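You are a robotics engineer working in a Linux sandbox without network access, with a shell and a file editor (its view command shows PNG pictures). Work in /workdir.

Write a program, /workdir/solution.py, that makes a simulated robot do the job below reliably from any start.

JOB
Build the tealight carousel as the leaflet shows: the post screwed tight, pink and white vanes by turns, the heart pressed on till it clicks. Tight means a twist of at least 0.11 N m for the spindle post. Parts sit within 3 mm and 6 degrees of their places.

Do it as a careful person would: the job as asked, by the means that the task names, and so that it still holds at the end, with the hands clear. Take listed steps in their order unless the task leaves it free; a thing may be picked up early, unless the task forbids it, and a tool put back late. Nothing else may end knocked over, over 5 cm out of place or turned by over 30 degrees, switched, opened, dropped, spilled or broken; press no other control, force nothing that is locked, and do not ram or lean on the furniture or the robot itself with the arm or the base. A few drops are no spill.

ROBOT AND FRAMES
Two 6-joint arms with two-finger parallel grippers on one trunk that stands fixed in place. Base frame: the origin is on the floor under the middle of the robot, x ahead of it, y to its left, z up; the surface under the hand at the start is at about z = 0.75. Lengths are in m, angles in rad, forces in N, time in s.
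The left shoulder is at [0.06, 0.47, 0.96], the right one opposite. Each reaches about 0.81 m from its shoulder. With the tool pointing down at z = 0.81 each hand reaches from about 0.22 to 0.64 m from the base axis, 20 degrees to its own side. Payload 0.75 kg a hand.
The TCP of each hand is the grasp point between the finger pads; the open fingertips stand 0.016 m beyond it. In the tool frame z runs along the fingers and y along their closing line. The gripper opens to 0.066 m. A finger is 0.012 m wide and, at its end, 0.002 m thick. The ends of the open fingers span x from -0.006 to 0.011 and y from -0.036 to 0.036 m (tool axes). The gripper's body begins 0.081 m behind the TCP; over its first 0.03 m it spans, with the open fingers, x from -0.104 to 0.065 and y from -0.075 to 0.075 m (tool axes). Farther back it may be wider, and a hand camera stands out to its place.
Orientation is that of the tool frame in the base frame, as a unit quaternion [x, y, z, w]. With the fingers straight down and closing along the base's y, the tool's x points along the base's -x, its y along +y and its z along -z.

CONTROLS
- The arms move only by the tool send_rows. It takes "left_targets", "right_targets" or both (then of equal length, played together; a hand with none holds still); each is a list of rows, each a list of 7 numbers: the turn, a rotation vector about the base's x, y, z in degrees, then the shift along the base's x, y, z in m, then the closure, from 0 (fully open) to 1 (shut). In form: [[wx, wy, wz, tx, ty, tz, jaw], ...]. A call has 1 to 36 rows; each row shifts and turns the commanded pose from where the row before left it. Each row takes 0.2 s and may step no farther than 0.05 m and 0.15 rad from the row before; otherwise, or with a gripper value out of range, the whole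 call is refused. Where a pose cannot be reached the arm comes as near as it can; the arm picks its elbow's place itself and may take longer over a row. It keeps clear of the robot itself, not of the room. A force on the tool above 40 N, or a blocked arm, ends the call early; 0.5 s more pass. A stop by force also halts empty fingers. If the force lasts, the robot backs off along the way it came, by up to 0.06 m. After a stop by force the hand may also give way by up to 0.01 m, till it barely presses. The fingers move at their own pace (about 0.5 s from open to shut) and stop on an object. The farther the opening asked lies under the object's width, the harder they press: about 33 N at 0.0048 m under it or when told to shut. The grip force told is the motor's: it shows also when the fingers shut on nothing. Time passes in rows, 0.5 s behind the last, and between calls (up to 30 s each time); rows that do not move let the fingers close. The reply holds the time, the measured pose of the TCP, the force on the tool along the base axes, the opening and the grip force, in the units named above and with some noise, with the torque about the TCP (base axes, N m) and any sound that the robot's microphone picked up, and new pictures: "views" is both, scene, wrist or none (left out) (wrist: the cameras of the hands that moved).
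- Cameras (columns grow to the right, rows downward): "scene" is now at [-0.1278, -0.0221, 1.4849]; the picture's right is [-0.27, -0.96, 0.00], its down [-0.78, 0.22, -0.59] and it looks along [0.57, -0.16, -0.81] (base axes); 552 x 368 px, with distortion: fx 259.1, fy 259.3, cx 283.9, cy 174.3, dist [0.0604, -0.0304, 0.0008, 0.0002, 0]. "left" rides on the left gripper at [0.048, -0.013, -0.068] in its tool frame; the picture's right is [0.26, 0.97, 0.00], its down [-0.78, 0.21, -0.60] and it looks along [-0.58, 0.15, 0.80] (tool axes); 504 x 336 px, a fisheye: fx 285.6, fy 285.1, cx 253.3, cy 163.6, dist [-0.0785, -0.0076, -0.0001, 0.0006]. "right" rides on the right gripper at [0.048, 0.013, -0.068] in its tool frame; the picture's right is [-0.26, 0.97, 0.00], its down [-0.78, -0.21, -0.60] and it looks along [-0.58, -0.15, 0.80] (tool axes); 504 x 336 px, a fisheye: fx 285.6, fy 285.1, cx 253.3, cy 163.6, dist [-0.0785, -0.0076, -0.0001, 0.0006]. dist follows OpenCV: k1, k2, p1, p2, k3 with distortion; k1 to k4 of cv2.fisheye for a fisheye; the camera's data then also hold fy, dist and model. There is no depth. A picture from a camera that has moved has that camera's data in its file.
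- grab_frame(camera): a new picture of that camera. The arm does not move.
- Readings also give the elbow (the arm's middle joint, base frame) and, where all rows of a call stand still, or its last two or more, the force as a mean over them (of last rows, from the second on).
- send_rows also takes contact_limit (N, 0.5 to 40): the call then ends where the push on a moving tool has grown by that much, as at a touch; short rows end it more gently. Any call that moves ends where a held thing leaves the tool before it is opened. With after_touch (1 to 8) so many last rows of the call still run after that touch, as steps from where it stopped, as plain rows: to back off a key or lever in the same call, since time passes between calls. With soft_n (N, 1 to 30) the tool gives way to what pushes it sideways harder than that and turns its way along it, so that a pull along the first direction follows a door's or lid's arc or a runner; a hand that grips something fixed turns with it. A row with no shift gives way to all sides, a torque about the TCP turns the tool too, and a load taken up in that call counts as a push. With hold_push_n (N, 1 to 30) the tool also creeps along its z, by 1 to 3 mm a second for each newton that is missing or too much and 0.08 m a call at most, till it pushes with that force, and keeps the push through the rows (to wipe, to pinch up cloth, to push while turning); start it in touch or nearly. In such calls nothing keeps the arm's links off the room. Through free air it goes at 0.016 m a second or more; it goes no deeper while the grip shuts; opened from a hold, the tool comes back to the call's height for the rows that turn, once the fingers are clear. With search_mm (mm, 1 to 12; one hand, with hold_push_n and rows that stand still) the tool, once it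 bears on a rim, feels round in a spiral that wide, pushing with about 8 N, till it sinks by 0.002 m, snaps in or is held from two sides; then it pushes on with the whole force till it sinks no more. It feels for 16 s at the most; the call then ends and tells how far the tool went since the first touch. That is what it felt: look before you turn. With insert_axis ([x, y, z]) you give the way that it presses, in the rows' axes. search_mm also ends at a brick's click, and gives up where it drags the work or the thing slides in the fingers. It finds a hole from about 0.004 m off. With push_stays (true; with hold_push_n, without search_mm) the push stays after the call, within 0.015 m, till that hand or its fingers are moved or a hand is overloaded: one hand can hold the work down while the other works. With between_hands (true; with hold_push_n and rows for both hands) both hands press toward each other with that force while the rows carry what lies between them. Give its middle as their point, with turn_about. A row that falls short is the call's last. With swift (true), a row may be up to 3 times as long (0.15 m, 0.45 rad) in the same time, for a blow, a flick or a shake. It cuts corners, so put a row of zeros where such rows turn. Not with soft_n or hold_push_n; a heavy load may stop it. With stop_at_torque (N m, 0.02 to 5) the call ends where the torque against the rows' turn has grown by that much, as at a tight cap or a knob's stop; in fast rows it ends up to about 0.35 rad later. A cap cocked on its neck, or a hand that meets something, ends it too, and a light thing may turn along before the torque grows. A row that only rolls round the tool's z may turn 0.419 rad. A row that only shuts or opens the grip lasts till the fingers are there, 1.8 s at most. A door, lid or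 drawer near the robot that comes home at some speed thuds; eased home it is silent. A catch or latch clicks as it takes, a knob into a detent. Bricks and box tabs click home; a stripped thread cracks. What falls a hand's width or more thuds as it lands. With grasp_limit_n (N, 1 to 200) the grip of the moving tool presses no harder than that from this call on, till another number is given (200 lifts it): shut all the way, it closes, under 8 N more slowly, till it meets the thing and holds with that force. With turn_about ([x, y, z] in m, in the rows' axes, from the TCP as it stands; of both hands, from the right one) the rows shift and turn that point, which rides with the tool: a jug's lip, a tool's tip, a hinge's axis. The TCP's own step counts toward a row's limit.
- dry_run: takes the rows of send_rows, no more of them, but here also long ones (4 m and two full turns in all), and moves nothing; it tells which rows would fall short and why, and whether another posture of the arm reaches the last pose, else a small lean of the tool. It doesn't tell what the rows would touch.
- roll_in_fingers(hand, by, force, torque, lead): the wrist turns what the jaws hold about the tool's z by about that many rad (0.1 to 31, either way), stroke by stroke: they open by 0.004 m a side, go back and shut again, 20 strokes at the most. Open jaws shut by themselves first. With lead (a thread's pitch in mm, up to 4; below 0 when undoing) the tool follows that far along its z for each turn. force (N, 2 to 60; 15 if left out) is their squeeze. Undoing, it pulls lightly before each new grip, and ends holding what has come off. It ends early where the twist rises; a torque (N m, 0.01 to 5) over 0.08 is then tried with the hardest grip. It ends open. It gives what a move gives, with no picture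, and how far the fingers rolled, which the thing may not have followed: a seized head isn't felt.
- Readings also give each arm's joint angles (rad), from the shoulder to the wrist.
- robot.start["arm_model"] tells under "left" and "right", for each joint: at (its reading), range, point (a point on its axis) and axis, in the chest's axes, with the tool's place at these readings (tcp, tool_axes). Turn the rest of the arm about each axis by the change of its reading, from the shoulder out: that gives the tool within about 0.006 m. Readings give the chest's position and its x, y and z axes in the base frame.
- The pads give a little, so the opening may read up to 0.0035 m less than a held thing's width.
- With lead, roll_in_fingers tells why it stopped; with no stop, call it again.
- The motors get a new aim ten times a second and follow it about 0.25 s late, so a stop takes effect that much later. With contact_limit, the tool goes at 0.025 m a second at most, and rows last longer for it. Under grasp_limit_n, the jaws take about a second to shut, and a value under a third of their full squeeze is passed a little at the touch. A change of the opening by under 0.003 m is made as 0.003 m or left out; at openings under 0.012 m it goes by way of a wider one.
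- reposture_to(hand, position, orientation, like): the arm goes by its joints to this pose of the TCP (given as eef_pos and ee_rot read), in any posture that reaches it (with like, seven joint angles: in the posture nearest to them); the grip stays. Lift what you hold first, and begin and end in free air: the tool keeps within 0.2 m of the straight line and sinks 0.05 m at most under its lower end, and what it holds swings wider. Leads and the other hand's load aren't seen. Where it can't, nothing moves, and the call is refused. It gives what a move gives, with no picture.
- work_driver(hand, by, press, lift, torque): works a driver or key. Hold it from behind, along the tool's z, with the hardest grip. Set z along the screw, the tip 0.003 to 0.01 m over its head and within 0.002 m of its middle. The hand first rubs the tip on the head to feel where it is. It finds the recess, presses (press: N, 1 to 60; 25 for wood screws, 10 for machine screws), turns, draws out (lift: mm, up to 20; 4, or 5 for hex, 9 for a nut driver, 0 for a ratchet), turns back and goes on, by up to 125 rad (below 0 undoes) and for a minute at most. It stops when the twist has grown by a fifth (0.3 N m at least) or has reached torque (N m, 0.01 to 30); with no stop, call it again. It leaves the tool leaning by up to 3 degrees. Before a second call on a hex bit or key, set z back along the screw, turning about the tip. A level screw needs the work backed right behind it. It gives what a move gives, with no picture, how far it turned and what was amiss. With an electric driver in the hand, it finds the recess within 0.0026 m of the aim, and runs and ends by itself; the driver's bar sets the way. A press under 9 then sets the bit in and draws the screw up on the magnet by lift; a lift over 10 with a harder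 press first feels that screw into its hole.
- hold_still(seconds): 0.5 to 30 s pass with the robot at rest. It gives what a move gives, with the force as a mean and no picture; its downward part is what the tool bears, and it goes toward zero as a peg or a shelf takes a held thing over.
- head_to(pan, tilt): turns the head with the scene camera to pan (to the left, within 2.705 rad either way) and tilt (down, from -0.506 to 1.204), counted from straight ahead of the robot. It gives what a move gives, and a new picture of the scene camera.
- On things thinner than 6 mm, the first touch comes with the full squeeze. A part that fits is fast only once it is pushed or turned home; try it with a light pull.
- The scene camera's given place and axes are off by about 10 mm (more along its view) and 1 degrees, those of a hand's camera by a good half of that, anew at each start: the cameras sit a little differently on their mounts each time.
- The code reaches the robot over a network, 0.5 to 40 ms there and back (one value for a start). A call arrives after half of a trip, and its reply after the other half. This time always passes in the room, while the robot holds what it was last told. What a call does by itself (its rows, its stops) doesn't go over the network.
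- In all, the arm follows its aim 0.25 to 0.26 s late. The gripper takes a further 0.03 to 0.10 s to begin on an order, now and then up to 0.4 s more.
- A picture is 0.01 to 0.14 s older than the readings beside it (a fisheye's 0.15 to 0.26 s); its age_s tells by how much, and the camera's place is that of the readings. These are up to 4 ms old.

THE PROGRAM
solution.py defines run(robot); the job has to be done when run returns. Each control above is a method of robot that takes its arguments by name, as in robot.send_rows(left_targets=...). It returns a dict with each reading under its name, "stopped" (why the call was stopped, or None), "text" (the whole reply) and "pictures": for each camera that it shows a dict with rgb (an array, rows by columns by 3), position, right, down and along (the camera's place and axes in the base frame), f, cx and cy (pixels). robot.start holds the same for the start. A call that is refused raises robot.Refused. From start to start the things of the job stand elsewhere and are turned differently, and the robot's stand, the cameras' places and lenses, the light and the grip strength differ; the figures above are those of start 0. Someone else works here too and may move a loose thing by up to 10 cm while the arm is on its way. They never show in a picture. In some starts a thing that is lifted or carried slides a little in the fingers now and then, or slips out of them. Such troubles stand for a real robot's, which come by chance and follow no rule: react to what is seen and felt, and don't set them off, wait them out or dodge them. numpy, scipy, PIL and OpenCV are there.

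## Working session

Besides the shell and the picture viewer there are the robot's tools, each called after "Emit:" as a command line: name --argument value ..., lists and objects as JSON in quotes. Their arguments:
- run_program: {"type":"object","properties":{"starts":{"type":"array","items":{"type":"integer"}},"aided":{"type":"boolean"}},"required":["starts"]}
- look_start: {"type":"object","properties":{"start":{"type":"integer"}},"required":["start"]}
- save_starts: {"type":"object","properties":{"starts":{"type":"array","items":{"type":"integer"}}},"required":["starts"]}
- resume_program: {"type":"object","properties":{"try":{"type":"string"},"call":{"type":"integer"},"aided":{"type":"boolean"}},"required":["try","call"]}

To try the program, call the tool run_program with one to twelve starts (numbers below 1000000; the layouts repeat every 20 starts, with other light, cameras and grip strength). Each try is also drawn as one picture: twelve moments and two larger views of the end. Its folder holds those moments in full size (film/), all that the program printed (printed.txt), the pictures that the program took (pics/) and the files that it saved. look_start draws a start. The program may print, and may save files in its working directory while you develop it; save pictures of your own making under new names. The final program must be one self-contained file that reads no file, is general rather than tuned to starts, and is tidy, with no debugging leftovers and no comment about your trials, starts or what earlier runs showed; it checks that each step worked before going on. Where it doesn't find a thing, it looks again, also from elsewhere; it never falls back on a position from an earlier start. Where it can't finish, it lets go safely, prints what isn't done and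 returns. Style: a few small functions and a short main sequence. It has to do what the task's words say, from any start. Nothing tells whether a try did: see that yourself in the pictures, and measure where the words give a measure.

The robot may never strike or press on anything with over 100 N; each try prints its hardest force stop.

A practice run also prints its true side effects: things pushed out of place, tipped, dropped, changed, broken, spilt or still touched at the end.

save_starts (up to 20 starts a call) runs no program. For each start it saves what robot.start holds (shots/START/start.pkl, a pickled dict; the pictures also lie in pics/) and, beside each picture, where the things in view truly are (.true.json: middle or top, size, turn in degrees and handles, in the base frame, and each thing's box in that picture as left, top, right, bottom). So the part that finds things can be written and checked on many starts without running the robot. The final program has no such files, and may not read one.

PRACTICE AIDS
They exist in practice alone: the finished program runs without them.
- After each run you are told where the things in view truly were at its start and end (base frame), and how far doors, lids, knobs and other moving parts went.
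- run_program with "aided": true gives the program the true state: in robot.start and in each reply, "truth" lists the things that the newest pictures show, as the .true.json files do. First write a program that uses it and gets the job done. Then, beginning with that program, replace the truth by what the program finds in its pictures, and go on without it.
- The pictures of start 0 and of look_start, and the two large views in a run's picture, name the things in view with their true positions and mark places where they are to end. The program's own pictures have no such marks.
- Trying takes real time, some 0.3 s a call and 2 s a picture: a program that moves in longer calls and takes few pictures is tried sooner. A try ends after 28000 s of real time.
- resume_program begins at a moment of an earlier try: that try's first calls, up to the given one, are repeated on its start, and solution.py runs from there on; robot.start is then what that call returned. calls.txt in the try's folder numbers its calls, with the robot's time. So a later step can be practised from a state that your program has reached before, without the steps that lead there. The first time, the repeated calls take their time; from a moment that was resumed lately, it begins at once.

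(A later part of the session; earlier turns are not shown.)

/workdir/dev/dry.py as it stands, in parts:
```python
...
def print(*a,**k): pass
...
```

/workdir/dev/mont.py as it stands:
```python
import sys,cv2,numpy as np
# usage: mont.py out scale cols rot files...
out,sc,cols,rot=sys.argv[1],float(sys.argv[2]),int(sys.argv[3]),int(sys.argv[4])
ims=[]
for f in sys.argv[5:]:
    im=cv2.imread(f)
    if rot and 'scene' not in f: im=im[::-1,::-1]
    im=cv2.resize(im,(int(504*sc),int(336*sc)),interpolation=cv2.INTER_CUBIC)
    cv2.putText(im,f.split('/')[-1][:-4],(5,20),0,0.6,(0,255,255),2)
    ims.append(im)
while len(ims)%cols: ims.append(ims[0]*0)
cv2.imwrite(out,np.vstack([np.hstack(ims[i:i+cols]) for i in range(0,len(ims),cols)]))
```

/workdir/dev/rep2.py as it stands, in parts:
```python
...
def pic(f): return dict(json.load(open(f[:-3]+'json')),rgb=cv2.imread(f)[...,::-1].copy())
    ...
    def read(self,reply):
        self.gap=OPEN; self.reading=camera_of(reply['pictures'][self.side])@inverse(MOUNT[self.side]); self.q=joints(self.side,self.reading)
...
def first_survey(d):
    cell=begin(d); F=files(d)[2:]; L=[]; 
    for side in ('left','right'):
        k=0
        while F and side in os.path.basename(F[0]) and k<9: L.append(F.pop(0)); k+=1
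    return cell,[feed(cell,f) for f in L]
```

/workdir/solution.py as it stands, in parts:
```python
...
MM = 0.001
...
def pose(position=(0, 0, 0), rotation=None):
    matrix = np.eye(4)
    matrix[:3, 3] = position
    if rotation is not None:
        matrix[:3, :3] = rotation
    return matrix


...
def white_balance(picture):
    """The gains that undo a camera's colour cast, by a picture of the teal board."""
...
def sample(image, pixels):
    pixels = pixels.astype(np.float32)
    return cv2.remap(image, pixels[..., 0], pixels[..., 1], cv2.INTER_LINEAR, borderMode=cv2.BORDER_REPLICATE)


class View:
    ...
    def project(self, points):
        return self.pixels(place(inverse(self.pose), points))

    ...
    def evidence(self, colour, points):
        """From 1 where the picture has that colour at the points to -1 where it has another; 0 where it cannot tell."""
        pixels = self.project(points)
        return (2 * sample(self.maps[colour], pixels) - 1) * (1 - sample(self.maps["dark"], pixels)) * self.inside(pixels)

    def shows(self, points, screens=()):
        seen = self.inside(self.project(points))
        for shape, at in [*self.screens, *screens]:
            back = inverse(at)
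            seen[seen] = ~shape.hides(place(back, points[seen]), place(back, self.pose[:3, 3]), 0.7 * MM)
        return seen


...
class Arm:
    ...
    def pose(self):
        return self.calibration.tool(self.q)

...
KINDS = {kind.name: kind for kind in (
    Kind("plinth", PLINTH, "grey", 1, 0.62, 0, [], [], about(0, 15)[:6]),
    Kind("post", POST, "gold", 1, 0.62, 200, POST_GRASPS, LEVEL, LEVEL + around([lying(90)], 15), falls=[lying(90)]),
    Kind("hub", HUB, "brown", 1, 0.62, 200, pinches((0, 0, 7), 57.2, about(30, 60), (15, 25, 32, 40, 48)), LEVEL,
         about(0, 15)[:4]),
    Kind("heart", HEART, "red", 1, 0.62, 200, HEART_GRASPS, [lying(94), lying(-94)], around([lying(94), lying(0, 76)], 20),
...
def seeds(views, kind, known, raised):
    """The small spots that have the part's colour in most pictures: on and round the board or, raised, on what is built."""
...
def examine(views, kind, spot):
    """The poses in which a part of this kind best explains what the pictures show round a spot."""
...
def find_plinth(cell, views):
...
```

View /workdir/runs/051_start155/film.png

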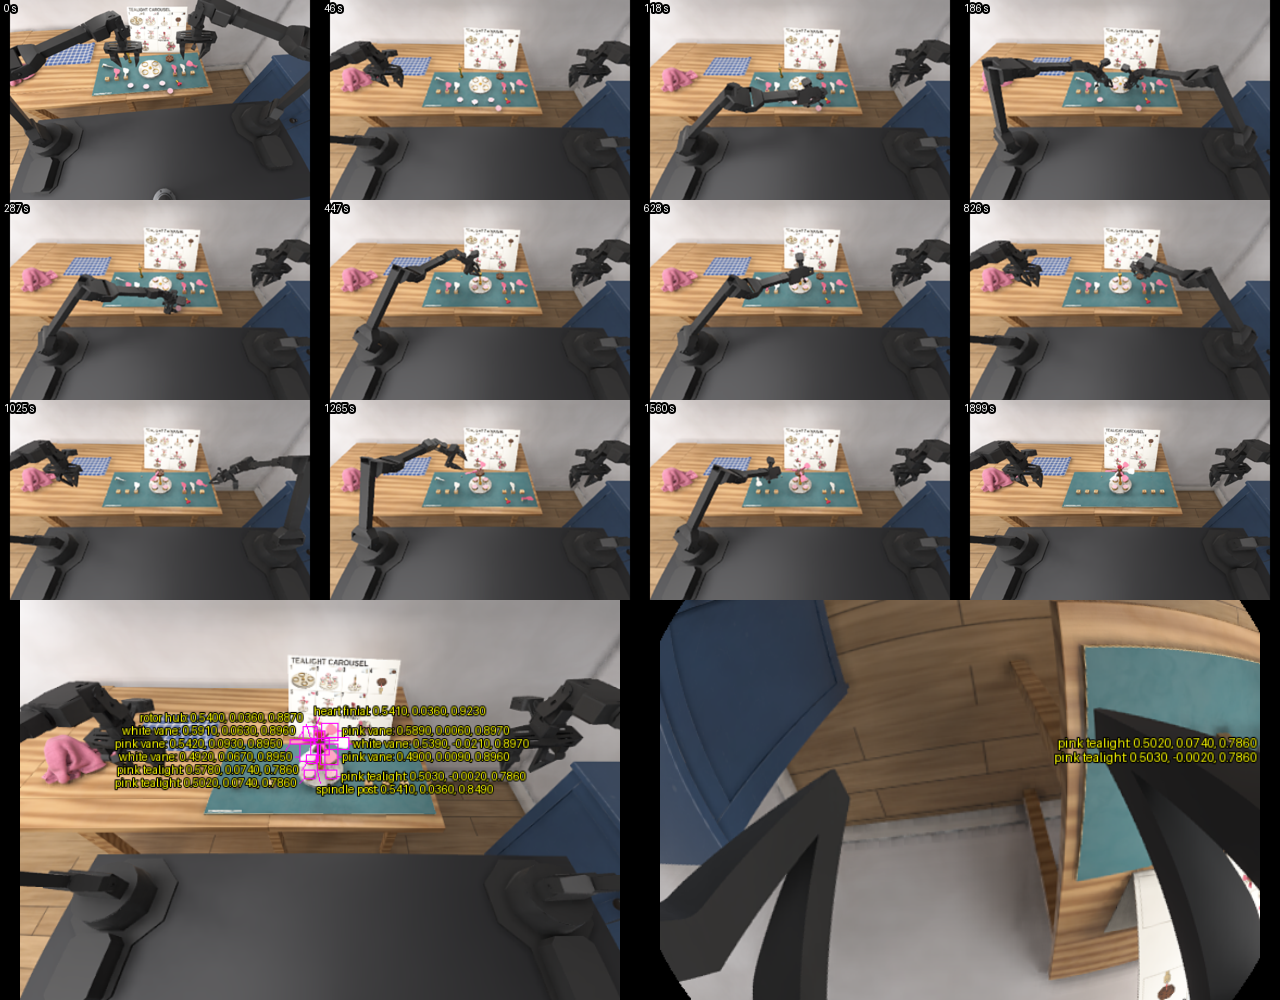

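View /workdir/runs/051_start145/film.png

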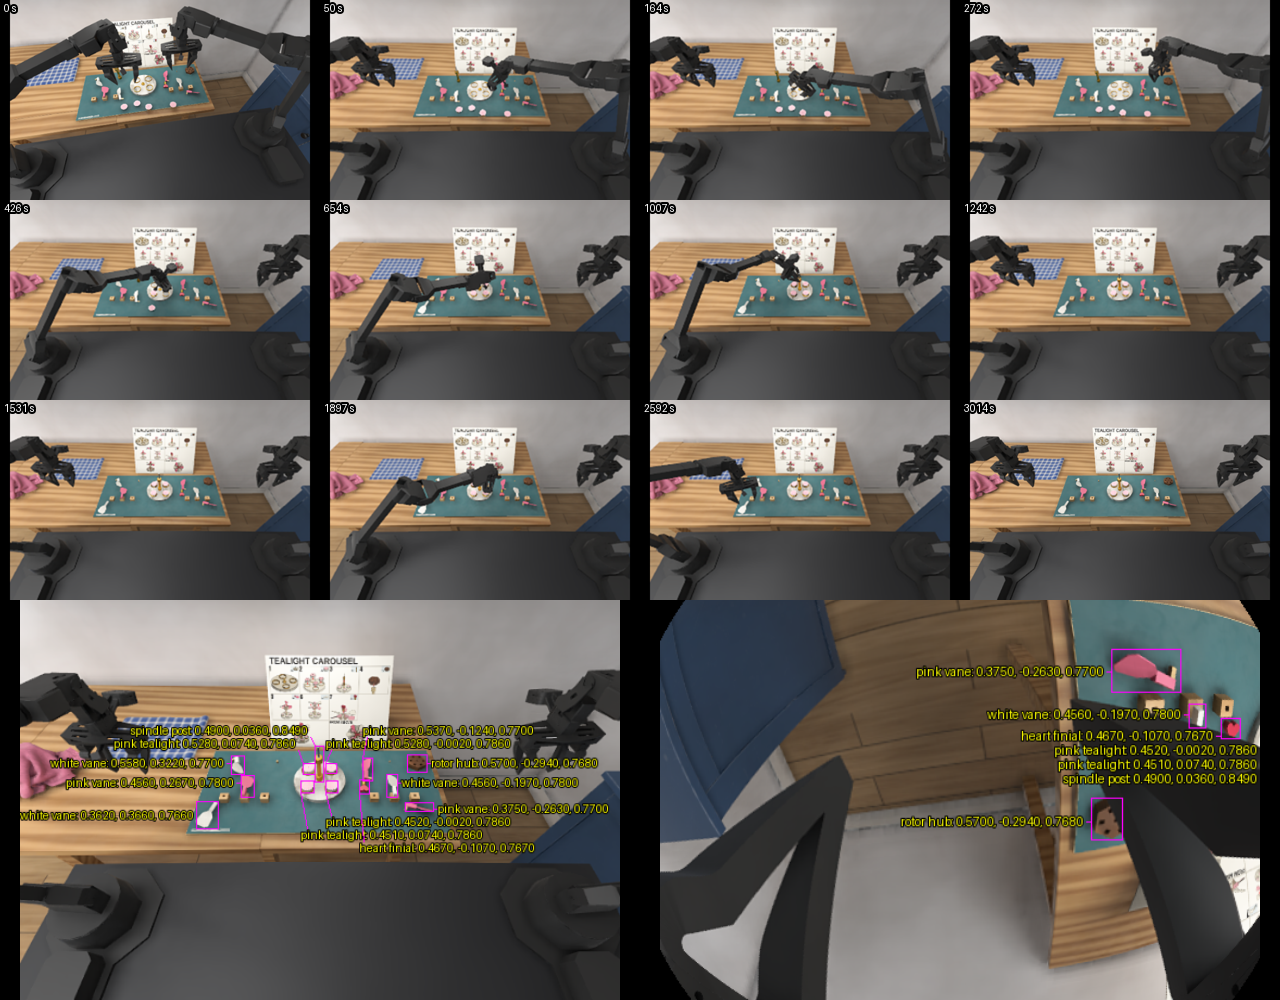

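```bash
cd /workdir; export OMP_NUM_THREADS=1; rm -f v/*.png; F=$(ls runs/051_start155/pics/*t.png | awk -F/ '{print $NF" "$0}' | sort -n | awk '{print $2}' | tail -9); echo $F; python dev/mont.py v/a.png 0.9 3 0 $F; sed -n 725,886p solution.py
```

```text
runs/051_start155/pics/908_left.png runs/051_start155/pics/912_left.png runs/051_start155/pics/912_right.png runs/051_start155/pics/915_left.png runs/051_start155/pics/915_right.png runs/051_start155/pics/922_left.png runs/051_start155/pics/922_right.png runs/051_start155/pics/929_left.png runs/051_start155/pics/929_right.png


def lying(roll, pitch=0):
    return turn("y", pitch) @ turn("x", roll)


LEVEL = [np.eye(4)]
EITHER_WAY = (0, 180)
VANE_GRASPS = (pinches((3, 0, 4.5), 9.6, LEVEL, (-44, -36, -28, -20), True, EITHER_WAY)
               + pinches((3, 0, 4.5), 9.6, LEVEL, (0, 15, 30), False, EITHER_WAY)
               + pinches((17, 0, 4.5), 9.6, LEVEL, (-30, -15, 0, 15), False, EITHER_WAY)
               + pinches((17, 0, 8.1), 9.6, [lying(180)], (-15, 0, 15), False, EITHER_WAY)
               + pinches((16, 1.5, 6.3), 12.6, [lying(90)], (-30, -15, 0, 15, 30), False, EITHER_WAY)
               + pinches((24, 1.5, 6.3), 12.6, [lying(90)], (-30, -15, 0, 15, 30), False, EITHER_WAY)
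               + pinches((58, -5.3, 3.6), 1.8, [lying(118)], (-25, 0, 25), False, EITHER_WAY)
               + pinches((0, 0, -5.5), 7, [lying(180) @ turn("z", 90)], (-60, -45, -30, 0, 30, 45, 60), False, EITHER_WAY))
HEART_GRASPS = [grasp for sign in (1, -1) for grasp in (
    pinches((0, 1.5 * sign, 8.5), 15.8, [turn("z", 90 * sign)], [52], True, EITHER_WAY)
    + pinches((0, 1.5 * sign, 8.5), 15.8, [turn("z", 90 * sign)], (70, 85, 100, 115, 130, 142), False, EITHER_WAY)
    + pinches((0, 1.5 * sign, 21), 42.4, [lying(94 * sign)], (-48, -35, -20, 20, 35, 48), False, EITHER_WAY)
    + pinches((1.5 * sign, 0, 8.5), 15.8, [turn("z", 90 - 90 * sign)], (40, 52), True, EITHER_WAY)
    + pinches((1.5 * sign, 0, 8.5), 15.8, [turn("z", 90 - 90 * sign)], (75, 95, 115), False, EITHER_WAY))]
POST_GRASPS = (pinches((0, 0, 82), 24.2, about(0, 15), (32, 38, 45)) + pinches((0, 0, 82), 24.2, about(0, 15), [58], False)
               + pinches((0, -2, 84), 24.2, about(240, 15)[:5], (45, 52, 70, 90, 110), False, EITHER_WAY)
               + [grasp for height in (23, 38, 52, 66)
                  for grasp in pinches((0, -3.5, height), 13.6, about(255, 15)[:3], (70, 90, 110, 125), False, EITHER_WAY)])
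TEALIGHT_GRASPS = (pinches((0, 0, 6.5), 38, about(0, 20), (0, 12, 24, 34))
                   + pinches((0, 0, 10.5), 38, about(0, 40), (0, 12, 24), False)
                   + pinches((0, -3, 8.5), 38, about(250, 20)[:3], (70, 90, 114), False, EITHER_WAY)
                   + pinches((0, 0, 9), 38, about(0, 30), (135, 158), False, EITHER_WAY))


def around(rotations, step):
    return [yaw @ rotation for rotation in rotations for yaw in about(0, step)]


KINDS = {kind.name: kind for kind in (
    Kind("plinth", PLINTH, "grey", 1, 0.62, 0, [], [], about(0, 15)[:6]),
    Kind("post", POST, "gold", 1, 0.62, 200, POST_GRASPS, LEVEL, LEVEL + around([lying(90)], 15), falls=[lying(90)]),
    Kind("hub", HUB, "brown", 1, 0.62, 200, pinches((0, 0, 7), 57.2, about(30, 60), (15, 25, 32, 40, 48)), LEVEL,
         about(0, 15)[:4]),
    Kind("heart", HEART, "red", 1, 0.62, 200, HEART_GRASPS, [lying(94), lying(-94)], around([lying(94), lying(0, 76)], 20),
         falls=[lying(0, 76), lying(0, -76)]),
    *[Kind(colour + " vane", VANES[colour], colour, 3, 0.75, 200, VANE_GRASPS,
           [lying(-38, 11), lying(-74, -6), lying(-100, -13), lying(170)],
           around([lying(roll) for roll in range(-165, 180, 30)], 15), (0, 12, -12)) for colour in VANES],
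    Kind("tealight", TEALIGHT, "wax", 4, 0.82, 14, TEALIGHT_GRASPS, LEVEL, LEVEL, falls=[lying(56), lying(158)]))}


def grounded(shape, at):
    """The pose raised or lowered till the shape just touches the board."""
    return shift(z=-place(at, shape.corners)[:, 2].min()) @ at


def seeds(views, kind, known, raised):
    """The small spots that have the part's colour in most pictures: on and round the board or, raised, on what is built."""
    plinth, top = known[0].middle, max(place(part.pose, part.shape.corners)[:, 2].max() for part in known)
    if raised:
        grid = plinth[:2] + np.mgrid[-112:113:4, -112:113:4].transpose(1, 2, 0) * MM
        heights = np.arange(26 * MM, top + 25 * MM, 8 * MM)
    else:
        grid = np.mgrid[-260:191:4, -480:481:4].transpose(1, 2, 0) * MM
        heights = np.array((60, 12) if kind.name == "post" else (3, 14, 26)) * MM
    merits, found = [], []
    for height in heights:
        evidence = np.array([view.evidence(kind.colour, np.dstack([grid, np.full(grid.shape[:2], height)])) for view in views])
        agreement = cv2.GaussianBlur(evidence.sum(0) / (np.abs(evidence).sum(0) + 1), (0, 0), 1.0)
        merits.append(np.minimum(cv2.morphologyEx(agreement, cv2.MORPH_TOPHAT, np.ones((14, 14))), agreement + 0.7))
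    merit = np.max(merits, 0)
    merit[(np.linalg.norm(grid - plinth[:2], axis=2) < 92 * MM) & (kind.colour in ("white", "wax", "gold") and not raised)] = 0
    while len(found) < 20 and merit.max() > 0.3:
        peak = np.argmax(merit)
        blobs = cv2.connectedComponents((merit > 0.55 * merit.max()).astype(np.uint8))[1]
        away = np.linalg.norm(grid - grid.reshape(-1, 2)[peak], axis=2)
        blob = (blobs == blobs.flat[peak]) & (away < 1.6 * kind.shape.radius)
        found.append(np.r_[grid[blob].mean(0), raised * heights[np.array(merits)[:, blob].sum(1).argmax()]])
        merit[np.minimum(away, np.linalg.norm(grid - found[-1][:2], axis=2)) < 25 * MM] = 0
    return found


def wax_shows(views, at):
    """Whether the face of a tealight is rosy or has the dark wick in its middle."""
    face = place(at, np.c_[np.mgrid[-9:10, -9:10].reshape(2, -1).T, np.full(361, 16)] * MM)
    seen = np.array([sample(view.rgb, view.project(face)[None])[0] for view in views
                     if angle(view.pose[:3, 3] - at[:3, 3], at[:3, 2]) < 55])
    return not len(seen) or np.median(seen @ [1, -1, 0]) > 15 or np.any(seen.sum(2).min(1) < 0.88 * np.median(seen.sum(2), 1))


def as_fallen(views, kind, at):
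    """The pose of a round part that is not upright, tipped about its own x axis. A tealight showing no wax is on its wick."""
    if kind.name not in ("post", "tealight") or at[2, 2] > 0.98:
        return at
    if kind.name == "tealight" and at[2, 2] > 0.85 and at[2, 3] > 2 * MM and not wax_shows(views, at):
        at = at @ shift(z=16 * MM) @ turn("x", 180)
    return pose(at[:3, 3]) @ turn("z", heading(at[:3, 2]) + 90) @ lying(angle(at[:3, 2], UP))


def weigh(views, kind, guess):
    """The fit from this guess and its merit."""
    found = fit(views, kind.shape, guess, spread(4, 10), (10, 7, 5, 3, 2), [(BOARD, np.eye(4))])
    sunk = ramp(-clearance(kind.shape, found.pose, ROOM, np.eye(4), 0), 0, 4 * MM)
    merit = (1 - 0.7 * sunk) * found.support ** 3 * coverage(views, kind.shape, found.pose[None])[0] / max(len(views), 1)
    return merit, kind, found._replace(pose=as_fallen(views, kind, found.pose))


def best_views(views, spot):
    views = [view for view in views if view.shows(np.array([spot + 15 * MM * UP]))[0]]
    return sorted(views, key=lambda view: np.linalg.norm((view.pose[:3, 3] - spot)[:2]))[:5]


def in_rings(views, plinth):
    """The fits of the tealights that may have fallen into the rings, with their merits."""
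    fits = [fit(best_views(views, at[:3, 3]), WAX, at, spread(1.5, 6), (5, 3, 2)) for at in plinth.pose @ np.array(RINGS)]
    kind = KINDS["tealight"]._replace(sure=0.35)
    return [(found.support, kind, found) for found in fits if found.pose[2, 3] > 13 * MM and found.pose[2, 2] > 0.94]


def examine(views, kind, spot):
    """The poses in which a part of this kind best explains what the pictures show round a spot."""
    views = best_views(views, spot)
    middle = np.concatenate([spots for colour, spots, _ in kind.shape.skin if colour == kind.colour]).mean(0)
    poses = [pose(spot - place(at, middle)) @ at for at in kind.leans]
    poses = np.array([at if spot[2] else grounded(kind.shape, at) for at in poses])
    scores, options = coverage(views, kind.shape, poses), []
    for attempt in range(8):
        if views and np.isfinite(scores.max()) and (attempt < 2 or 0.22 < max(option[2].support for option in options) < 0.8):
            guess = poses[np.argmax(scores)]
            scores[np.einsum("ijk,jk->i", poses[:, :3, :3], guess[:3, :3]) > 2.2] = -np.inf
            at = search(lambda trials: coverage(views, kind.shape, trials @ pose(-middle)),
                        guess @ pose(middle), spread(7, 12), 6, 80)
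            options.append(weigh(views, kind, at @ pose(-middle)))
            if "vane" in kind.name and options[-1][2].support > 0.45:
                options.append(weigh(views, kind, options[-1][2].pose @ shift(z=12.8 * MM) @ turn("x", 180)))
    return options


class Part:
    """A thing of the kit. Its pose is kept relative to what carries it: a hand, another part or (None) the board.

    Once it has entered its place it is not lifted again; begun then tells how to take hold of it and where it is to go.
    """

    def __init__(self, kind, at):
        self.kind, self.shape, self.at = kind, kind.shape, at
        self.on, self.grasp, self.source, self.begun, self.fitted = None, None, None, None, False

    @property
    def pose(self):
        return self.on.pose @ self.at if self.on else self.at

    @property
    def middle(self):
        return place(self.pose, self.shape.middle)

    @property
    def held(self):
        return isinstance(self.on, Arm)

    def put(self, at, on=None):
        self.at, self.on = inverse(on.pose) @ at if on else at, on
```

```bash
cd /workdir; export OMP_NUM_THREADS=1; cat > /tmp/h145.py <<'E'
exec(open('/workdir/dev/rep2.py').read())
import pickle,time
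t=time.time()
cell,views=first_survey('runs/051_start145')
print(len(views),time.time()-t)
plinth=find_plinth(cell,views)
print('plinth',getattr(plinth,'pose',plinth))
import inspect
k=KINDS['hub']; print(k._replace(shape=None))
known=[plinth] if plinth is not None else cell.parts
S=list(seeds(views,k,known,False))
print('seeds',np.round(np.array(S)*1000))
for s in S[:6]:
    for m,kk,f in examine(views,k,s): print(np.round(s*1000),m,kk.name,f.support,np.round(f.pose[:3,3]*1000))
print(time.time()-t)
E
sed -n 1767,1807p solution.py; timeout 200 python /tmp/h145.py
```

```text
def find_plinth(cell, views):
    plinth = cell.plinth
    if not sight(cell, views, plinth, SLACK["plinth"]):
        rough = search(lambda poses: coverage(views, PLINTH, poses), plinth.pose, spread((50, 50, 0.1), 0.01), 6, 120)
        fits = [fit(views, PLINTH, rough @ turn("z", yaw), spread((6, 6, 0.1), (0.05, 0.05, 8)), (16, 12, 8, 5, 3, 2))
                for yaw in range(-45, 45, 15)]
        plinth.put(max(fits, key=lambda found: found.support).pose)
        insist(cell, views, plinth, SLACK["plinth"])


def take_stock(cell):
    """Finds out anew where everything is. What is not found is looked for again from other places."""
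    first, views = not cell.parts, []
    for arm in cell.arms.values():
        arm.calibration.loosen()
    for round_ in range(3):
        fresh = cell.survey(variety=round_ > 0 or not first)
        views += fresh
        if round_ == 0:
            cell.parts = cell.parts or [cell.plinth]
            find_plinth(cell, views)
            for hub in cell.fitted("hub"):
                find_rotor(cell, views, hub)
            cell.parts[1:] = [p for p in cell.parts[1:] if p.fitted or on_plinth(cell, p) and sight(cell, views, p, spread(3, 6))]
        for view in fresh:
            view.screens += [(part.shape, part.pose) for part in cell.parts if part.fitted]
        cell.parts += find_parts(views, cell.parts, fallen=not first)
        if len(cell.parts) == sum(kind.count for kind in KINDS.values()):
            break


# ---------------------------------------------------------------- the main sequence

SETBACKS = Trouble, ArithmeticError, LookupError, ValueError
STEPS = ([("a tealight in its ring", seat_tealight)] * 4
         + [("room round the plinth", make_room), ("the post on its stud", stand_post), ("the post screwed tight", screw_post),
            ("the hub on the spindle", set_hub), ("room under the rotor", make_room)]
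         + [("a " + name + " in the hub", partial(fit_vane, name=name)) for name in VANE_NAMES for _ in range(3)]
         + [("the heart pressed on", press_heart)])


18 6.231292247772217
plinth None
Kind(name='hub', shape=None, colour='brown', count=1, sure=0.62, force=200, grasps=[Grasp(tool=array([[-0.837, -0.5  ,  0.224, -0.   ],
       [-0.483,  0.866,  0.129, -0.   ],
       [-0.259,  0.   , -0.966,  0.022],
       [ 0.   ,  0.   ,  0.   ,  1.   ]]), width=0.0572, fits=True), Grasp(tool=array([[-0.785, -0.5  ,  0.366, -0.003],
       [-0.453,  0.866,  0.211, -0.002],
       [-0.423,  0.   , -0.906,  0.022],
       [ 0.   ,  0.   ,  0.   ,  1.   ]]), width=0.0572, fits=True), Grasp(tool=array([[-0.734, -0.5  ,  0.459, -0.004],
       [-0.424,  0.866,  0.265, -0.003],
       [-0.53 ,  0.   , -0.848,  0.021],
       [ 0.   ,  0.   ,  0.   ,  1.   ]]), width=0.0572, fits=True), Grasp(tool=array([[-0.663, -0.5  ,  0.557, -0.006],
       [-0.383,  0.866,  0.321, -0.003],
       [-0.643,  0.   , -0.766,  0.021],
       [ 0.   ,  0.   ,  0.   ,  1.   ]]), width=0.0572, fits=True), Grasp(tool=array([[-0.579, -0.5  ,  0.644, -0.008],
       [-0.335,  0.866,  0.372, -0.004],
       [-0.743,  0.   , -0.669,  0.019],
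       [ 0.   ,  0.   ,  0.   ,  1.   ]]), width=0.0572, fits=True), Grasp(tool=array([[-0.   , -1.   ,  0.   , -0.   ],
       [-0.966,  0.   ,  0.259, -0.001],
       [-0.259,  0.   , -0.966,  0.022],
       [ 0.   ,  0.   ,  0.   ,  1.   ]]), width=0.0572, fits=True), Grasp(tool=array([[-0.   , -1.   ,  0.   , -0.   ],
       [-0.906,  0.   ,  0.423, -0.003],
       [-0.423,  0.   , -0.906,  0.022],
       [ 0.   ,  0.   ,  0.   ,  1.   ]]), width=0.0572, fits=True), Grasp(tool=array([[-0.   , -1.   ,  0.   , -0.   ],
       [-0.848,  0.   ,  0.53 , -0.005],
       [-0.53 ,  0.   , -0.848,  0.021],
       [ 0.   ,  0.   ,  0.   ,  1.   ]]), width=0.0572, fits=True), Grasp(tool=array([[-0.   , -1.   ,  0.   , -0.   ],
       [-0.766,  0.   ,  0.643, -0.007],
       [-0.643,  0.   , -0.766,  0.021],
       [ 0.   ,  0.   ,  0.   ,  1.   ]]), width=0.0572, fits=True), Grasp(tool=array([[-0.   , -1.   ,  0.   , -0.   ],
       [-0.669,  0.   ,  0.743, -0.009],
       [-0.743,  0.   , -0.669,  0.019],
       [ 0.   ,  0.   ,  0.   ,  1.   ]]), width=0.0572, fits=True), Grasp(tool=array([[ 0.837, -0.5  , -0.224,  0.   ],
       [-0.483, -0.866,  0.129, -0.   ],
       [-0.259,  0.   , -0.966,  0.022],
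       [ 0.   ,  0.   ,  0.   ,  1.   ]]), width=0.0572, fits=True), Grasp(tool=array([[ 0.785, -0.5  , -0.366,  0.003],
       [-0.453, -0.866,  0.211, -0.002],
       [-0.423,  0.   , -0.906,  0.022],
       [ 0.   ,  0.   ,  0.   ,  1.   ]]), width=0.0572, fits=True), Grasp(tool=array([[ 0.734, -0.5  , -0.459,  0.004],
       [-0.424, -0.866,  0.265, -0.003],
       [-0.53 ,  0.   , -0.848,  0.021],
       [ 0.   ,  0.   ,  0.   ,  1.   ]]), width=0.0572, fits=True), Grasp(tool=array([[ 0.663, -0.5  , -0.557,  0.006],
       [-0.383, -0.866,  0.321, -0.003],
       [-0.643,  0.   , -0.766,  0.021],
       [ 0.   ,  0.   ,  0.   ,  1.   ]]), width=0.0572, fits=True), Grasp(tool=array([[ 0.579, -0.5  , -0.644,  0.008],
       [-0.335, -0.866,  0.372, -0.004],
       [-0.743,  0.   , -0.669,  0.019],
       [ 0.   ,  0.   ,  0.   ,  1.   ]]), width=0.0572, fits=True), Grasp(tool=array([[ 0.837,  0.5  , -0.224,  0.   ],
       [ 0.483, -0.866, -0.129,  0.   ],
       [-0.259,  0.   , -0.966,  0.022],
       [ 0.   ,  0.   ,  0.   ,  1.   ]]), width=0.0572, fits=True), Grasp(tool=array([[ 0.785,  0.5  , -0.366,  0.003],
       [ 0.453, -0.866, -0.211,  0.002],
       [-0.423,  0.   , -0.906,  0.022],
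       [ 0.   ,  0.   ,  0.   ,  1.   ]]), width=0.0572, fits=True), Grasp(tool=array([[ 0.734,  0.5  , -0.459,  0.004],
       [ 0.424, -0.866, -0.265,  0.003],
       [-0.53 ,  0.   , -0.848,  0.021],
       [ 0.   ,  0.   ,  0.   ,  1.   ]]), width=0.0572, fits=True), Grasp(tool=array([[ 0.663,  0.5  , -0.557,  0.006],
       [ 0.383, -0.866, -0.321,  0.003],
       [-0.643,  0.   , -0.766,  0.021],
       [ 0.   ,  0.   ,  0.   ,  1.   ]]), width=0.0572, fits=True), Grasp(tool=array([[ 0.579,  0.5  , -0.644,  0.008],
       [ 0.335, -0.866, -0.372,  0.004],
       [-0.743,  0.   , -0.669,  0.019],
       [ 0.   ,  0.   ,  0.   ,  1.   ]]), width=0.0572, fits=True), Grasp(tool=array([[ 0.   ,  1.   , -0.   ,  0.   ],
       [ 0.966, -0.   , -0.259,  0.001],
       [-0.259,  0.   , -0.966,  0.022],
       [ 0.   ,  0.   ,  0.   ,  1.   ]]), width=0.0572, fits=True), Grasp(tool=array([[ 0.   ,  1.   , -0.   ,  0.   ],
       [ 0.906, -0.   , -0.423,  0.003],
       [-0.423,  0.   , -0.906,  0.022],
       [ 0.   ,  0.   ,  0.   ,  1.   ]]), width=0.0572, fits=True), Grasp(tool=array([[ 0.   ,  1.   , -0.   ,  0.   ],
       [ 0.848, -0.   , -0.53 ,  0.005],
       [-0.53 ,  0.   , -0.848,  0.021],
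       [ 0.   ,  0.   ,  0.   ,  1.   ]]), width=0.0572, fits=True), Grasp(tool=array([[ 0.   ,  1.   , -0.   ,  0.   ],
       [ 0.766, -0.   , -0.643,  0.007],
       [-0.643,  0.   , -0.766,  0.021],
       [ 0.   ,  0.   ,  0.   ,  1.   ]]), width=0.0572, fits=True), Grasp(tool=array([[ 0.   ,  1.   , -0.   ,  0.   ],
       [ 0.669, -0.   , -0.743,  0.009],
       [-0.743,  0.   , -0.669,  0.019],
       [ 0.   ,  0.   ,  0.   ,  1.   ]]), width=0.0572, fits=True), Grasp(tool=array([[-0.837,  0.5  ,  0.224, -0.   ],
       [ 0.483,  0.866, -0.129,  0.   ],
       [-0.259,  0.   , -0.966,  0.022],
       [ 0.   ,  0.   ,  0.   ,  1.   ]]), width=0.0572, fits=True), Grasp(tool=array([[-0.785,  0.5  ,  0.366, -0.003],
       [ 0.453,  0.866, -0.211,  0.002],
       [-0.423,  0.   , -0.906,  0.022],
       [ 0.   ,  0.   ,  0.   ,  1.   ]]), width=0.0572, fits=True), Grasp(tool=array([[-0.734,  0.5  ,  0.459, -0.004],
       [ 0.424,  0.866, -0.265,  0.003],
       [-0.53 ,  0.   , -0.848,  0.021],
       [ 0.   ,  0.   ,  0.   ,  1.   ]]), width=0.0572, fits=True), Grasp(tool=array([[-0.663,  0.5  ,  0.557, -0.006],
       [ 0.383,  0.866, -0.321,  0.003],
       [-0.643,  0.   , -0.766,  0.021],
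       [ 0.   ,  0.   ,  0.   ,  1.   ]]), width=0.0572, fits=True), Grasp(tool=array([[-0.579,  0.5  ,  0.644, -0.008],
       [ 0.335,  0.866, -0.372,  0.004],
       [-0.743,  0.   , -0.669,  0.019],
       [ 0.   ,  0.   ,  0.   ,  1.   ]]), width=0.0572, fits=True)], rests=[array([[1., 0., 0., 0.],
       [0., 1., 0., 0.],
       [0., 0., 1., 0.],
       [0., 0., 0., 1.]])], leans=[array([[ 1., -0.,  0.,  0.],
       [ 0.,  1.,  0.,  0.],
       [ 0.,  0.,  1.,  0.],
       [ 0.,  0.,  0.,  1.]]), array([[ 0.966, -0.259,  0.   ,  0.   ],
       [ 0.259,  0.966,  0.   ,  0.   ],
       [ 0.   ,  0.   ,  1.   ,  0.   ],
       [ 0.   ,  0.   ,  0.   ,  1.   ]]), array([[ 0.866, -0.5  ,  0.   ,  0.   ],
       [ 0.5  ,  0.866,  0.   ,  0.   ],
       [ 0.   ,  0.   ,  1.   ,  0.   ],
       [ 0.   ,  0.   ,  0.   ,  1.   ]]), array([[ 0.707, -0.707,  0.   ,  0.   ],
       [ 0.707,  0.707,  0.   ,  0.   ],
       [ 0.   ,  0.   ,  1.   ,  0.   ],
       [ 0.   ,  0.   ,  0.   ,  1.   ]])], rolls=(0,), falls=[])Traceback (most recent call last):
  File "/tmp/h145.py", line 11, in <module>
    S=list(seeds(views,k,known,False))
           ~~~~~^^^^^^^^^^^^^^^^^^^^^
  File "/workdir/src/e_parts.py", line 73, in seeds
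    plinth, top = known[0].middle, max(place(part.pose, part.shape.corners)[:, 2].max() for part in known)
                  ~~~~~^^^
IndexError: list index out of range
```

```bash
cd /workdir; export OMP_NUM_THREADS=1; cat > /tmp/h145.py <<'E'
exec(open('/workdir/dev/rep2.py').read())
import pickle,time
t=time.time()
cell,views=first_survey('runs/051_start145')
cell.parts=[cell.plinth]
find_plinth(cell,views)
k=KINDS['hub']
known=cell.parts
S=list(seeds(views,k,known,False))
print('seeds',np.round(np.array(S)*1000))
for s in S[:8]:
    for m,kk,f in examine(views,k,s): print(np.round(s*1000),round(m,3),kk.name,round(f.support,3),np.round(f.pose[:3,3]*1000))
spot=np.array([0.570-0.490,-0.294-0.036,0])
for v in views:
    ev=[float(v.evidence('brown',np.array([[spot+[0,0,h]]]))[0,0]) for h in (0.003,0.014,0.026)]
    print(os.path.basename(v.file),v.shows(np.array([spot]))[0],np.round(v.project(np.array([spot]))),np.round(ev,2))
print(time.time()-t)
E
timeout 200 python /tmp/h145.py; sed -n 264,338p solution.py
```

```text
seeds [[-253.  320.    0.]
 [-256.  190.    0.]
 [-255. -204.    0.]
 [-233.  232.    0.]
 [-255. -134.    0.]
 [-249.  278.    0.]
 [  97. -346.    0.]
 [-257.  162.    0.]
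 [  72. -293.    0.]
 [ 108. -385.    0.]
 [-257. -169.    0.]
 [  89. -320.    0.]
 [-256. -402.    0.]]
[-256.  190.    0.] -0.005 hub 0.09 [-283.  177.   13.]
[-255. -204.    0.] -0.0 hub 0.0 [-269. -196.   36.]
[-233.  232.    0.] 0.0 hub 0.0 [-229.  328.   43.]
[-255. -134.    0.] -0.001 hub 0.019 [-267. -142.   -2.]
[  97. -346.    0.] -0.0 hub 0.008 [  81. -352.  -19.]
[-257.  162.    0.] -0.099 hub 0.067 [-253.  171.    7.]
006_left.png False [[113. 196.]] [1. 1. 1.]
009_left.png True [[277. 225.]] [1.  1.  0.6]
012_left.png False [[ 53. -49.]] [-0. -0. -0.]
014_left.png False [[ 44. 260.]] [-0. -0. -0.]
017_left.png False [[-45. 160.]] [-0. -0. -0.]
019_left.png False [[ 47. 323.]] [-0. -0. -0.]
022_left.png False [[-53.  88.]] [-0. -0. -0.]
024_left.png False [[ 60. 273.]] [-0. -0. -0.]
027_left.png False [[ 62. 202.]] [-0. -0. -0.]
032_right.png False [[-22.  60.]] [-0. -0. -0.]
035_right.png False [[ 85. 283.]] [-0.97 -0.   -0.12]
038_right.png False [[  71. -110.]] [-0. -0. -0.]
040_right.png False [[ 83. 221.]] [-0.   -0.03 -0.05]
043_right.png True [[270. 265.]] [-1. -1. -1.]
045_right.png True [[219. 190.]] [-0.75 -0.96 -0.76]
048_right.png True [[261. 140.]] [-1. -1. -1.]
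050_right.png True [[102.  95.]] [-1. -1. -1.]
053_right.png True [[68. 18.]] [-1. -1. -1.]
7.655380964279175


def white_balance(picture):
    """The gains that undo a camera's colour cast, by a picture of the teal board."""
    rgb = cv2.GaussianBlur(picture["rgb"].astype(np.float32), (0, 0), 1.5).reshape(-1, 3) + 1
    tints = rgb / rgb[:, 1:2]
    board = tints[np.all(np.abs(tints - TEAL) < 0.2, 1) & (rgb[:, 1] > 50) & (rgb[:, 1] < 230)]
    gains = TEAL / np.median(np.vstack([board, TEAL]), 0)
    return (gains / gains.min()).astype(np.float32)


def colour_maps(rgb):
    """How much each pixel looks like each material."""
    r, g, b = cv2.split(cv2.GaussianBlur(rgb, (0, 0), 0.7))
    total = r + g + b + 30
    red, yellow, light = (r - g) / total, (g - b) / total, (r + g + b) / 3
    neutral = 1 - ramp(np.hypot(red, yellow), 0.04, 0.08)
    return dict(
        pink=ramp(red, 0.04, 0.12) * ramp(-yellow, -0.01, 0.02),
        red=ramp(red, 0.17, 0.27) * ramp(-yellow, -0.03, 0.0),
        wax=ramp(light, 110, 150) * ramp(-yellow, -0.03, -0.005) * ramp(-red, -0.14, -0.1) * ramp(red, -0.05, -0.02),
        rosy=(ramp(red + 0.08 * ramp(light, 205, 250), 0.005, 0.06) * ramp(-red, -0.19, -0.15)
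              * ramp(-yellow, -0.04, -0.02) * ramp(light, 80, 120)),
        gold=ramp(yellow, 0.06, 0.14),
        beige=ramp(yellow, 0.02, 0.06) * ramp(red, -0.04, 0.0),
        brown=ramp(0.85 * red - yellow, -0.003, 0.012) * ramp(yellow, 0.0, 0.03) * ramp(-light, -200, -160),
        white=neutral * ramp(light, 60, 110),
        grey=ramp(red, -0.09, -0.05),
        teal=ramp(-red, 0.04, 0.09),
        dark=neutral * ramp(-light, -130, -90),
        any=np.ones_like(r))


def sample(image, pixels):
    pixels = pixels.astype(np.float32)
    return cv2.remap(image, pixels[..., 0], pixels[..., 1], cv2.INTER_LINEAR, borderMode=cv2.BORDER_REPLICATE)


class View:
    """A picture, the pose of its camera and the things (shape, pose) that may stand in the way."""

    def __init__(self, picture, at, gains):
        self.rgb = picture["rgb"].astype(np.float32)
        self.maps = colour_maps(np.minimum(self.rgb * gains, 255))
        self.focal = np.array([picture["f"], picture["fy"]])
        self.centre = np.array([picture["cx"], picture["cy"]])
        self.lens, self.fisheye = picture["dist"], picture["model"] == "fisheye"
        self.pose, self.screens = at, []

    def pixels(self, local):
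        """Where points given in the camera's frame appear."""
        off = np.maximum(np.hypot(local[..., 0], local[..., 1]), 1e-9)
        theta = np.minimum(np.arctan2(off, local[..., 2]), 1.5 if self.fisheye else 1.0)
        r, terms = (theta, self.lens[:4]) if self.fisheye else (np.tan(theta), self.lens[:2])
        return self.centre + self.focal * local[..., :2] * (r * np.polyval(np.r_[terms[::-1], 1], r * r) / off)[..., None]

    def project(self, points):
        return self.pixels(place(inverse(self.pose), points))

    def inside(self, pixels):
        framed = np.all((pixels > 3) & (pixels < np.array(self.rgb.shape[1::-1]) - 4), -1)
        return framed & (np.linalg.norm((pixels - self.centre) / self.focal, axis=-1) < 0.97)

    def evidence(self, colour, points):
        """From 1 where the picture has that colour at the points to -1 where it has another; 0 where it cannot tell."""
        pixels = self.project(points)
        return (2 * sample(self.maps[colour], pixels) - 1) * (1 - sample(self.maps["dark"], pixels)) * self.inside(pixels)

    def shows(self, points, screens=()):
        seen = self.inside(self.project(points))
        for shape, at in [*self.screens, *screens]:
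            back = inverse(at)
            seen[seen] = ~shape.hides(place(back, points[seen]), place(back, self.pose[:3, 3]), 0.7 * MM)
        return seen
```

View /workdir/v/a.png

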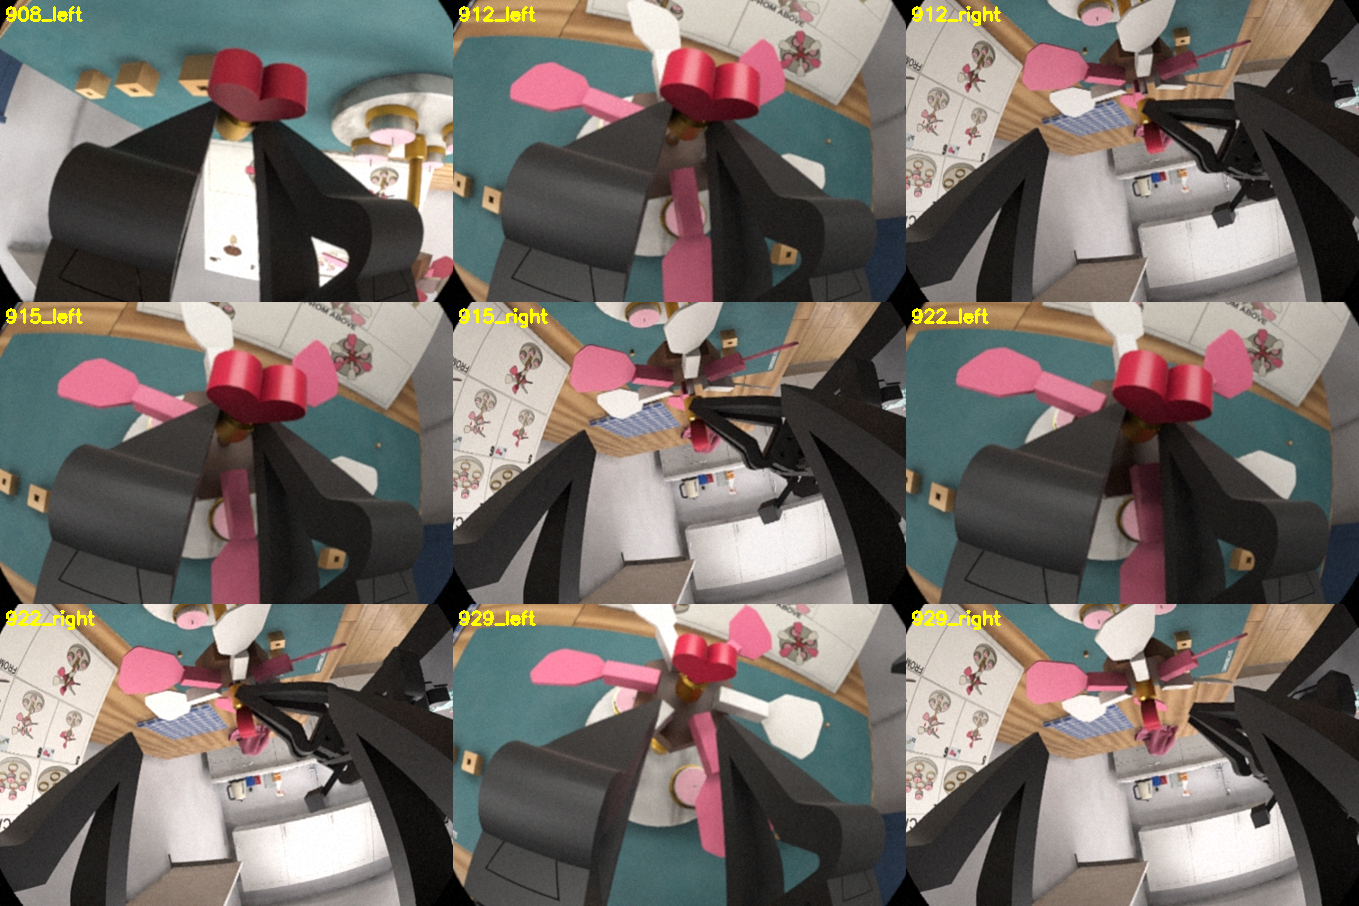

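```bash
cd /workdir; export OMP_NUM_THREADS=1; rm -f v/*.png; cat > /tmp/h145b.py <<'E'
exec(open('/workdir/dev/rep2.py').read())
cell,views=first_survey('runs/051_start145')
for h,a in cell.arms.items(): print(h,{k:np.round(v,3) for k,v in vars(a).items() if 'gain' in k})
print({k:v for k,v in vars(cell).items() if 'gain' in k})
spot=np.array([0.570-0.490,-0.294-0.036,0.014])
tiles=[]
for v in views:
    if v.shows(np.array([spot]))[0]:
        g=white_balance(pic(cell_file:=v.file))
        pts=spot+np.c_[np.mgrid[-12:13,-12:13].reshape(2,-1).T,np.zeros(625)]*MM
        raw=sample(v.rgb,v.project(pts)[None])[0]
        m=np.median(raw,0)
        def f(c): t=c.sum()+30; return np.round([(c[0]-c[1])/t,(c[1]-c[2])/t,c.mean()],3)
        print(os.path.basename(v.file),m,'own gains',np.round(g,3),'own',f(m*g),'raw',f(m),'map',np.median(sample(v.maps['brown'],v.project(pts)[None])))
        tiles.append(np.vstack([v.rgb,np.dstack([v.maps['brown']*255]*3)]).astype(np.uint8))
cv2.imwrite('v/b.png',cv2.resize(np.hstack(tiles[:4])[...,::-1],None,fx=.75,fy=.75))
E
timeout 200 python /tmp/h145b.py; grep -n "gains\|white_balance\|brown" solution.py
```

```text
left {}
right {}
{}
009_left.png [119.17   85.459  65.508] own gains [1.052 1.014 1.   ] own [ 0.126  0.069 92.493] raw [ 0.112  0.066 90.046] map 1.0
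043_right.png [87.344 71.439 55.574] own gains [1.236 1.069 1.   ] own [ 0.117  0.077 79.984] raw [ 0.065  0.065 71.452] map 0.0
045_right.png [103.129  91.211  78.594] own gains [1.217 1.066 1.   ] own [  0.085   0.056 100.443] raw [ 0.039  0.042 90.978] map 0.0
048_right.png [96.365 81.367 66.594] own gains [1.    1.17  1.119] own [ 0.004  0.07  88.704] raw [ 0.055  0.054 81.442] map 0.0
050_right.png [92.191 76.25  59.69 ] own gains [1.226 1.066 1.   ] own [ 0.112  0.076 84.67 ] raw [ 0.062  0.064 76.044] map 0.0
053_right.png [89.227 73.102 56.582] own gains [1.    1.189 1.146] own [ 0.008  0.082 80.332] raw [ 0.065  0.066 72.97 ] map 0.0
184:        """The edge points that stand out against something of another colour."""
246:HUB = Shape(Piece(circle(33, 6, 30), 0, 18, "brown"), Piece(circle(3.5, 16), 0, 18, "brown", kind="mark"),
247:            *[Piece(box(-3.82, 3.82, -3.82, 3.82), -18, 0, "brown", at, "mark") for at in SOCKETS])
266:def white_balance(picture):
267:    """The gains that undo a camera's colour cast, by a picture of the teal board."""
271:    gains = TEAL / np.median(np.vstack([board, TEAL]), 0)
272:    return (gains / gains.min()).astype(np.float32)
289:        brown=ramp(0.85 * red - yellow, -0.003, 0.012) * ramp(yellow, 0.0, 0.03) * ramp(-light, -200, -160),
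305:    def __init__(self, picture, at, gains):
307:        self.maps = colour_maps(np.minimum(self.rgb * gains, 255))
482:        self.state, self.pictures, self.gains = np.zeros(30), 0, None
620:        gains = spreads / ((slopes * spreads).sum(1) + 0.05 ** 2)[:, None]
621:        self.unsure -= gains[:, :, None] * spreads[:, None]
622:        self.command = forward(self.side, joints(self.side, self.command) + (gains[:, 0] + gains[:, 2]) * misses)
623:        self.widths, self.stray = np.clip(self.widths + gains[:, 1] * misses, 0.1, 1.25 * PLAY), self.stray + gains[:, 2] * misses
764:    Kind("hub", HUB, "brown", 1, 0.62, 200, pinches((0, 0, 7), 57.2, about(30, 60), (15, 25, 32, 40, 48)), LEVEL,
961:        view = View(picture, camera_of(picture), white_balance(picture))
1041:            known.gains = white_balance(picture)
1042:        view = View(picture, np.eye(4), known.gains)
```

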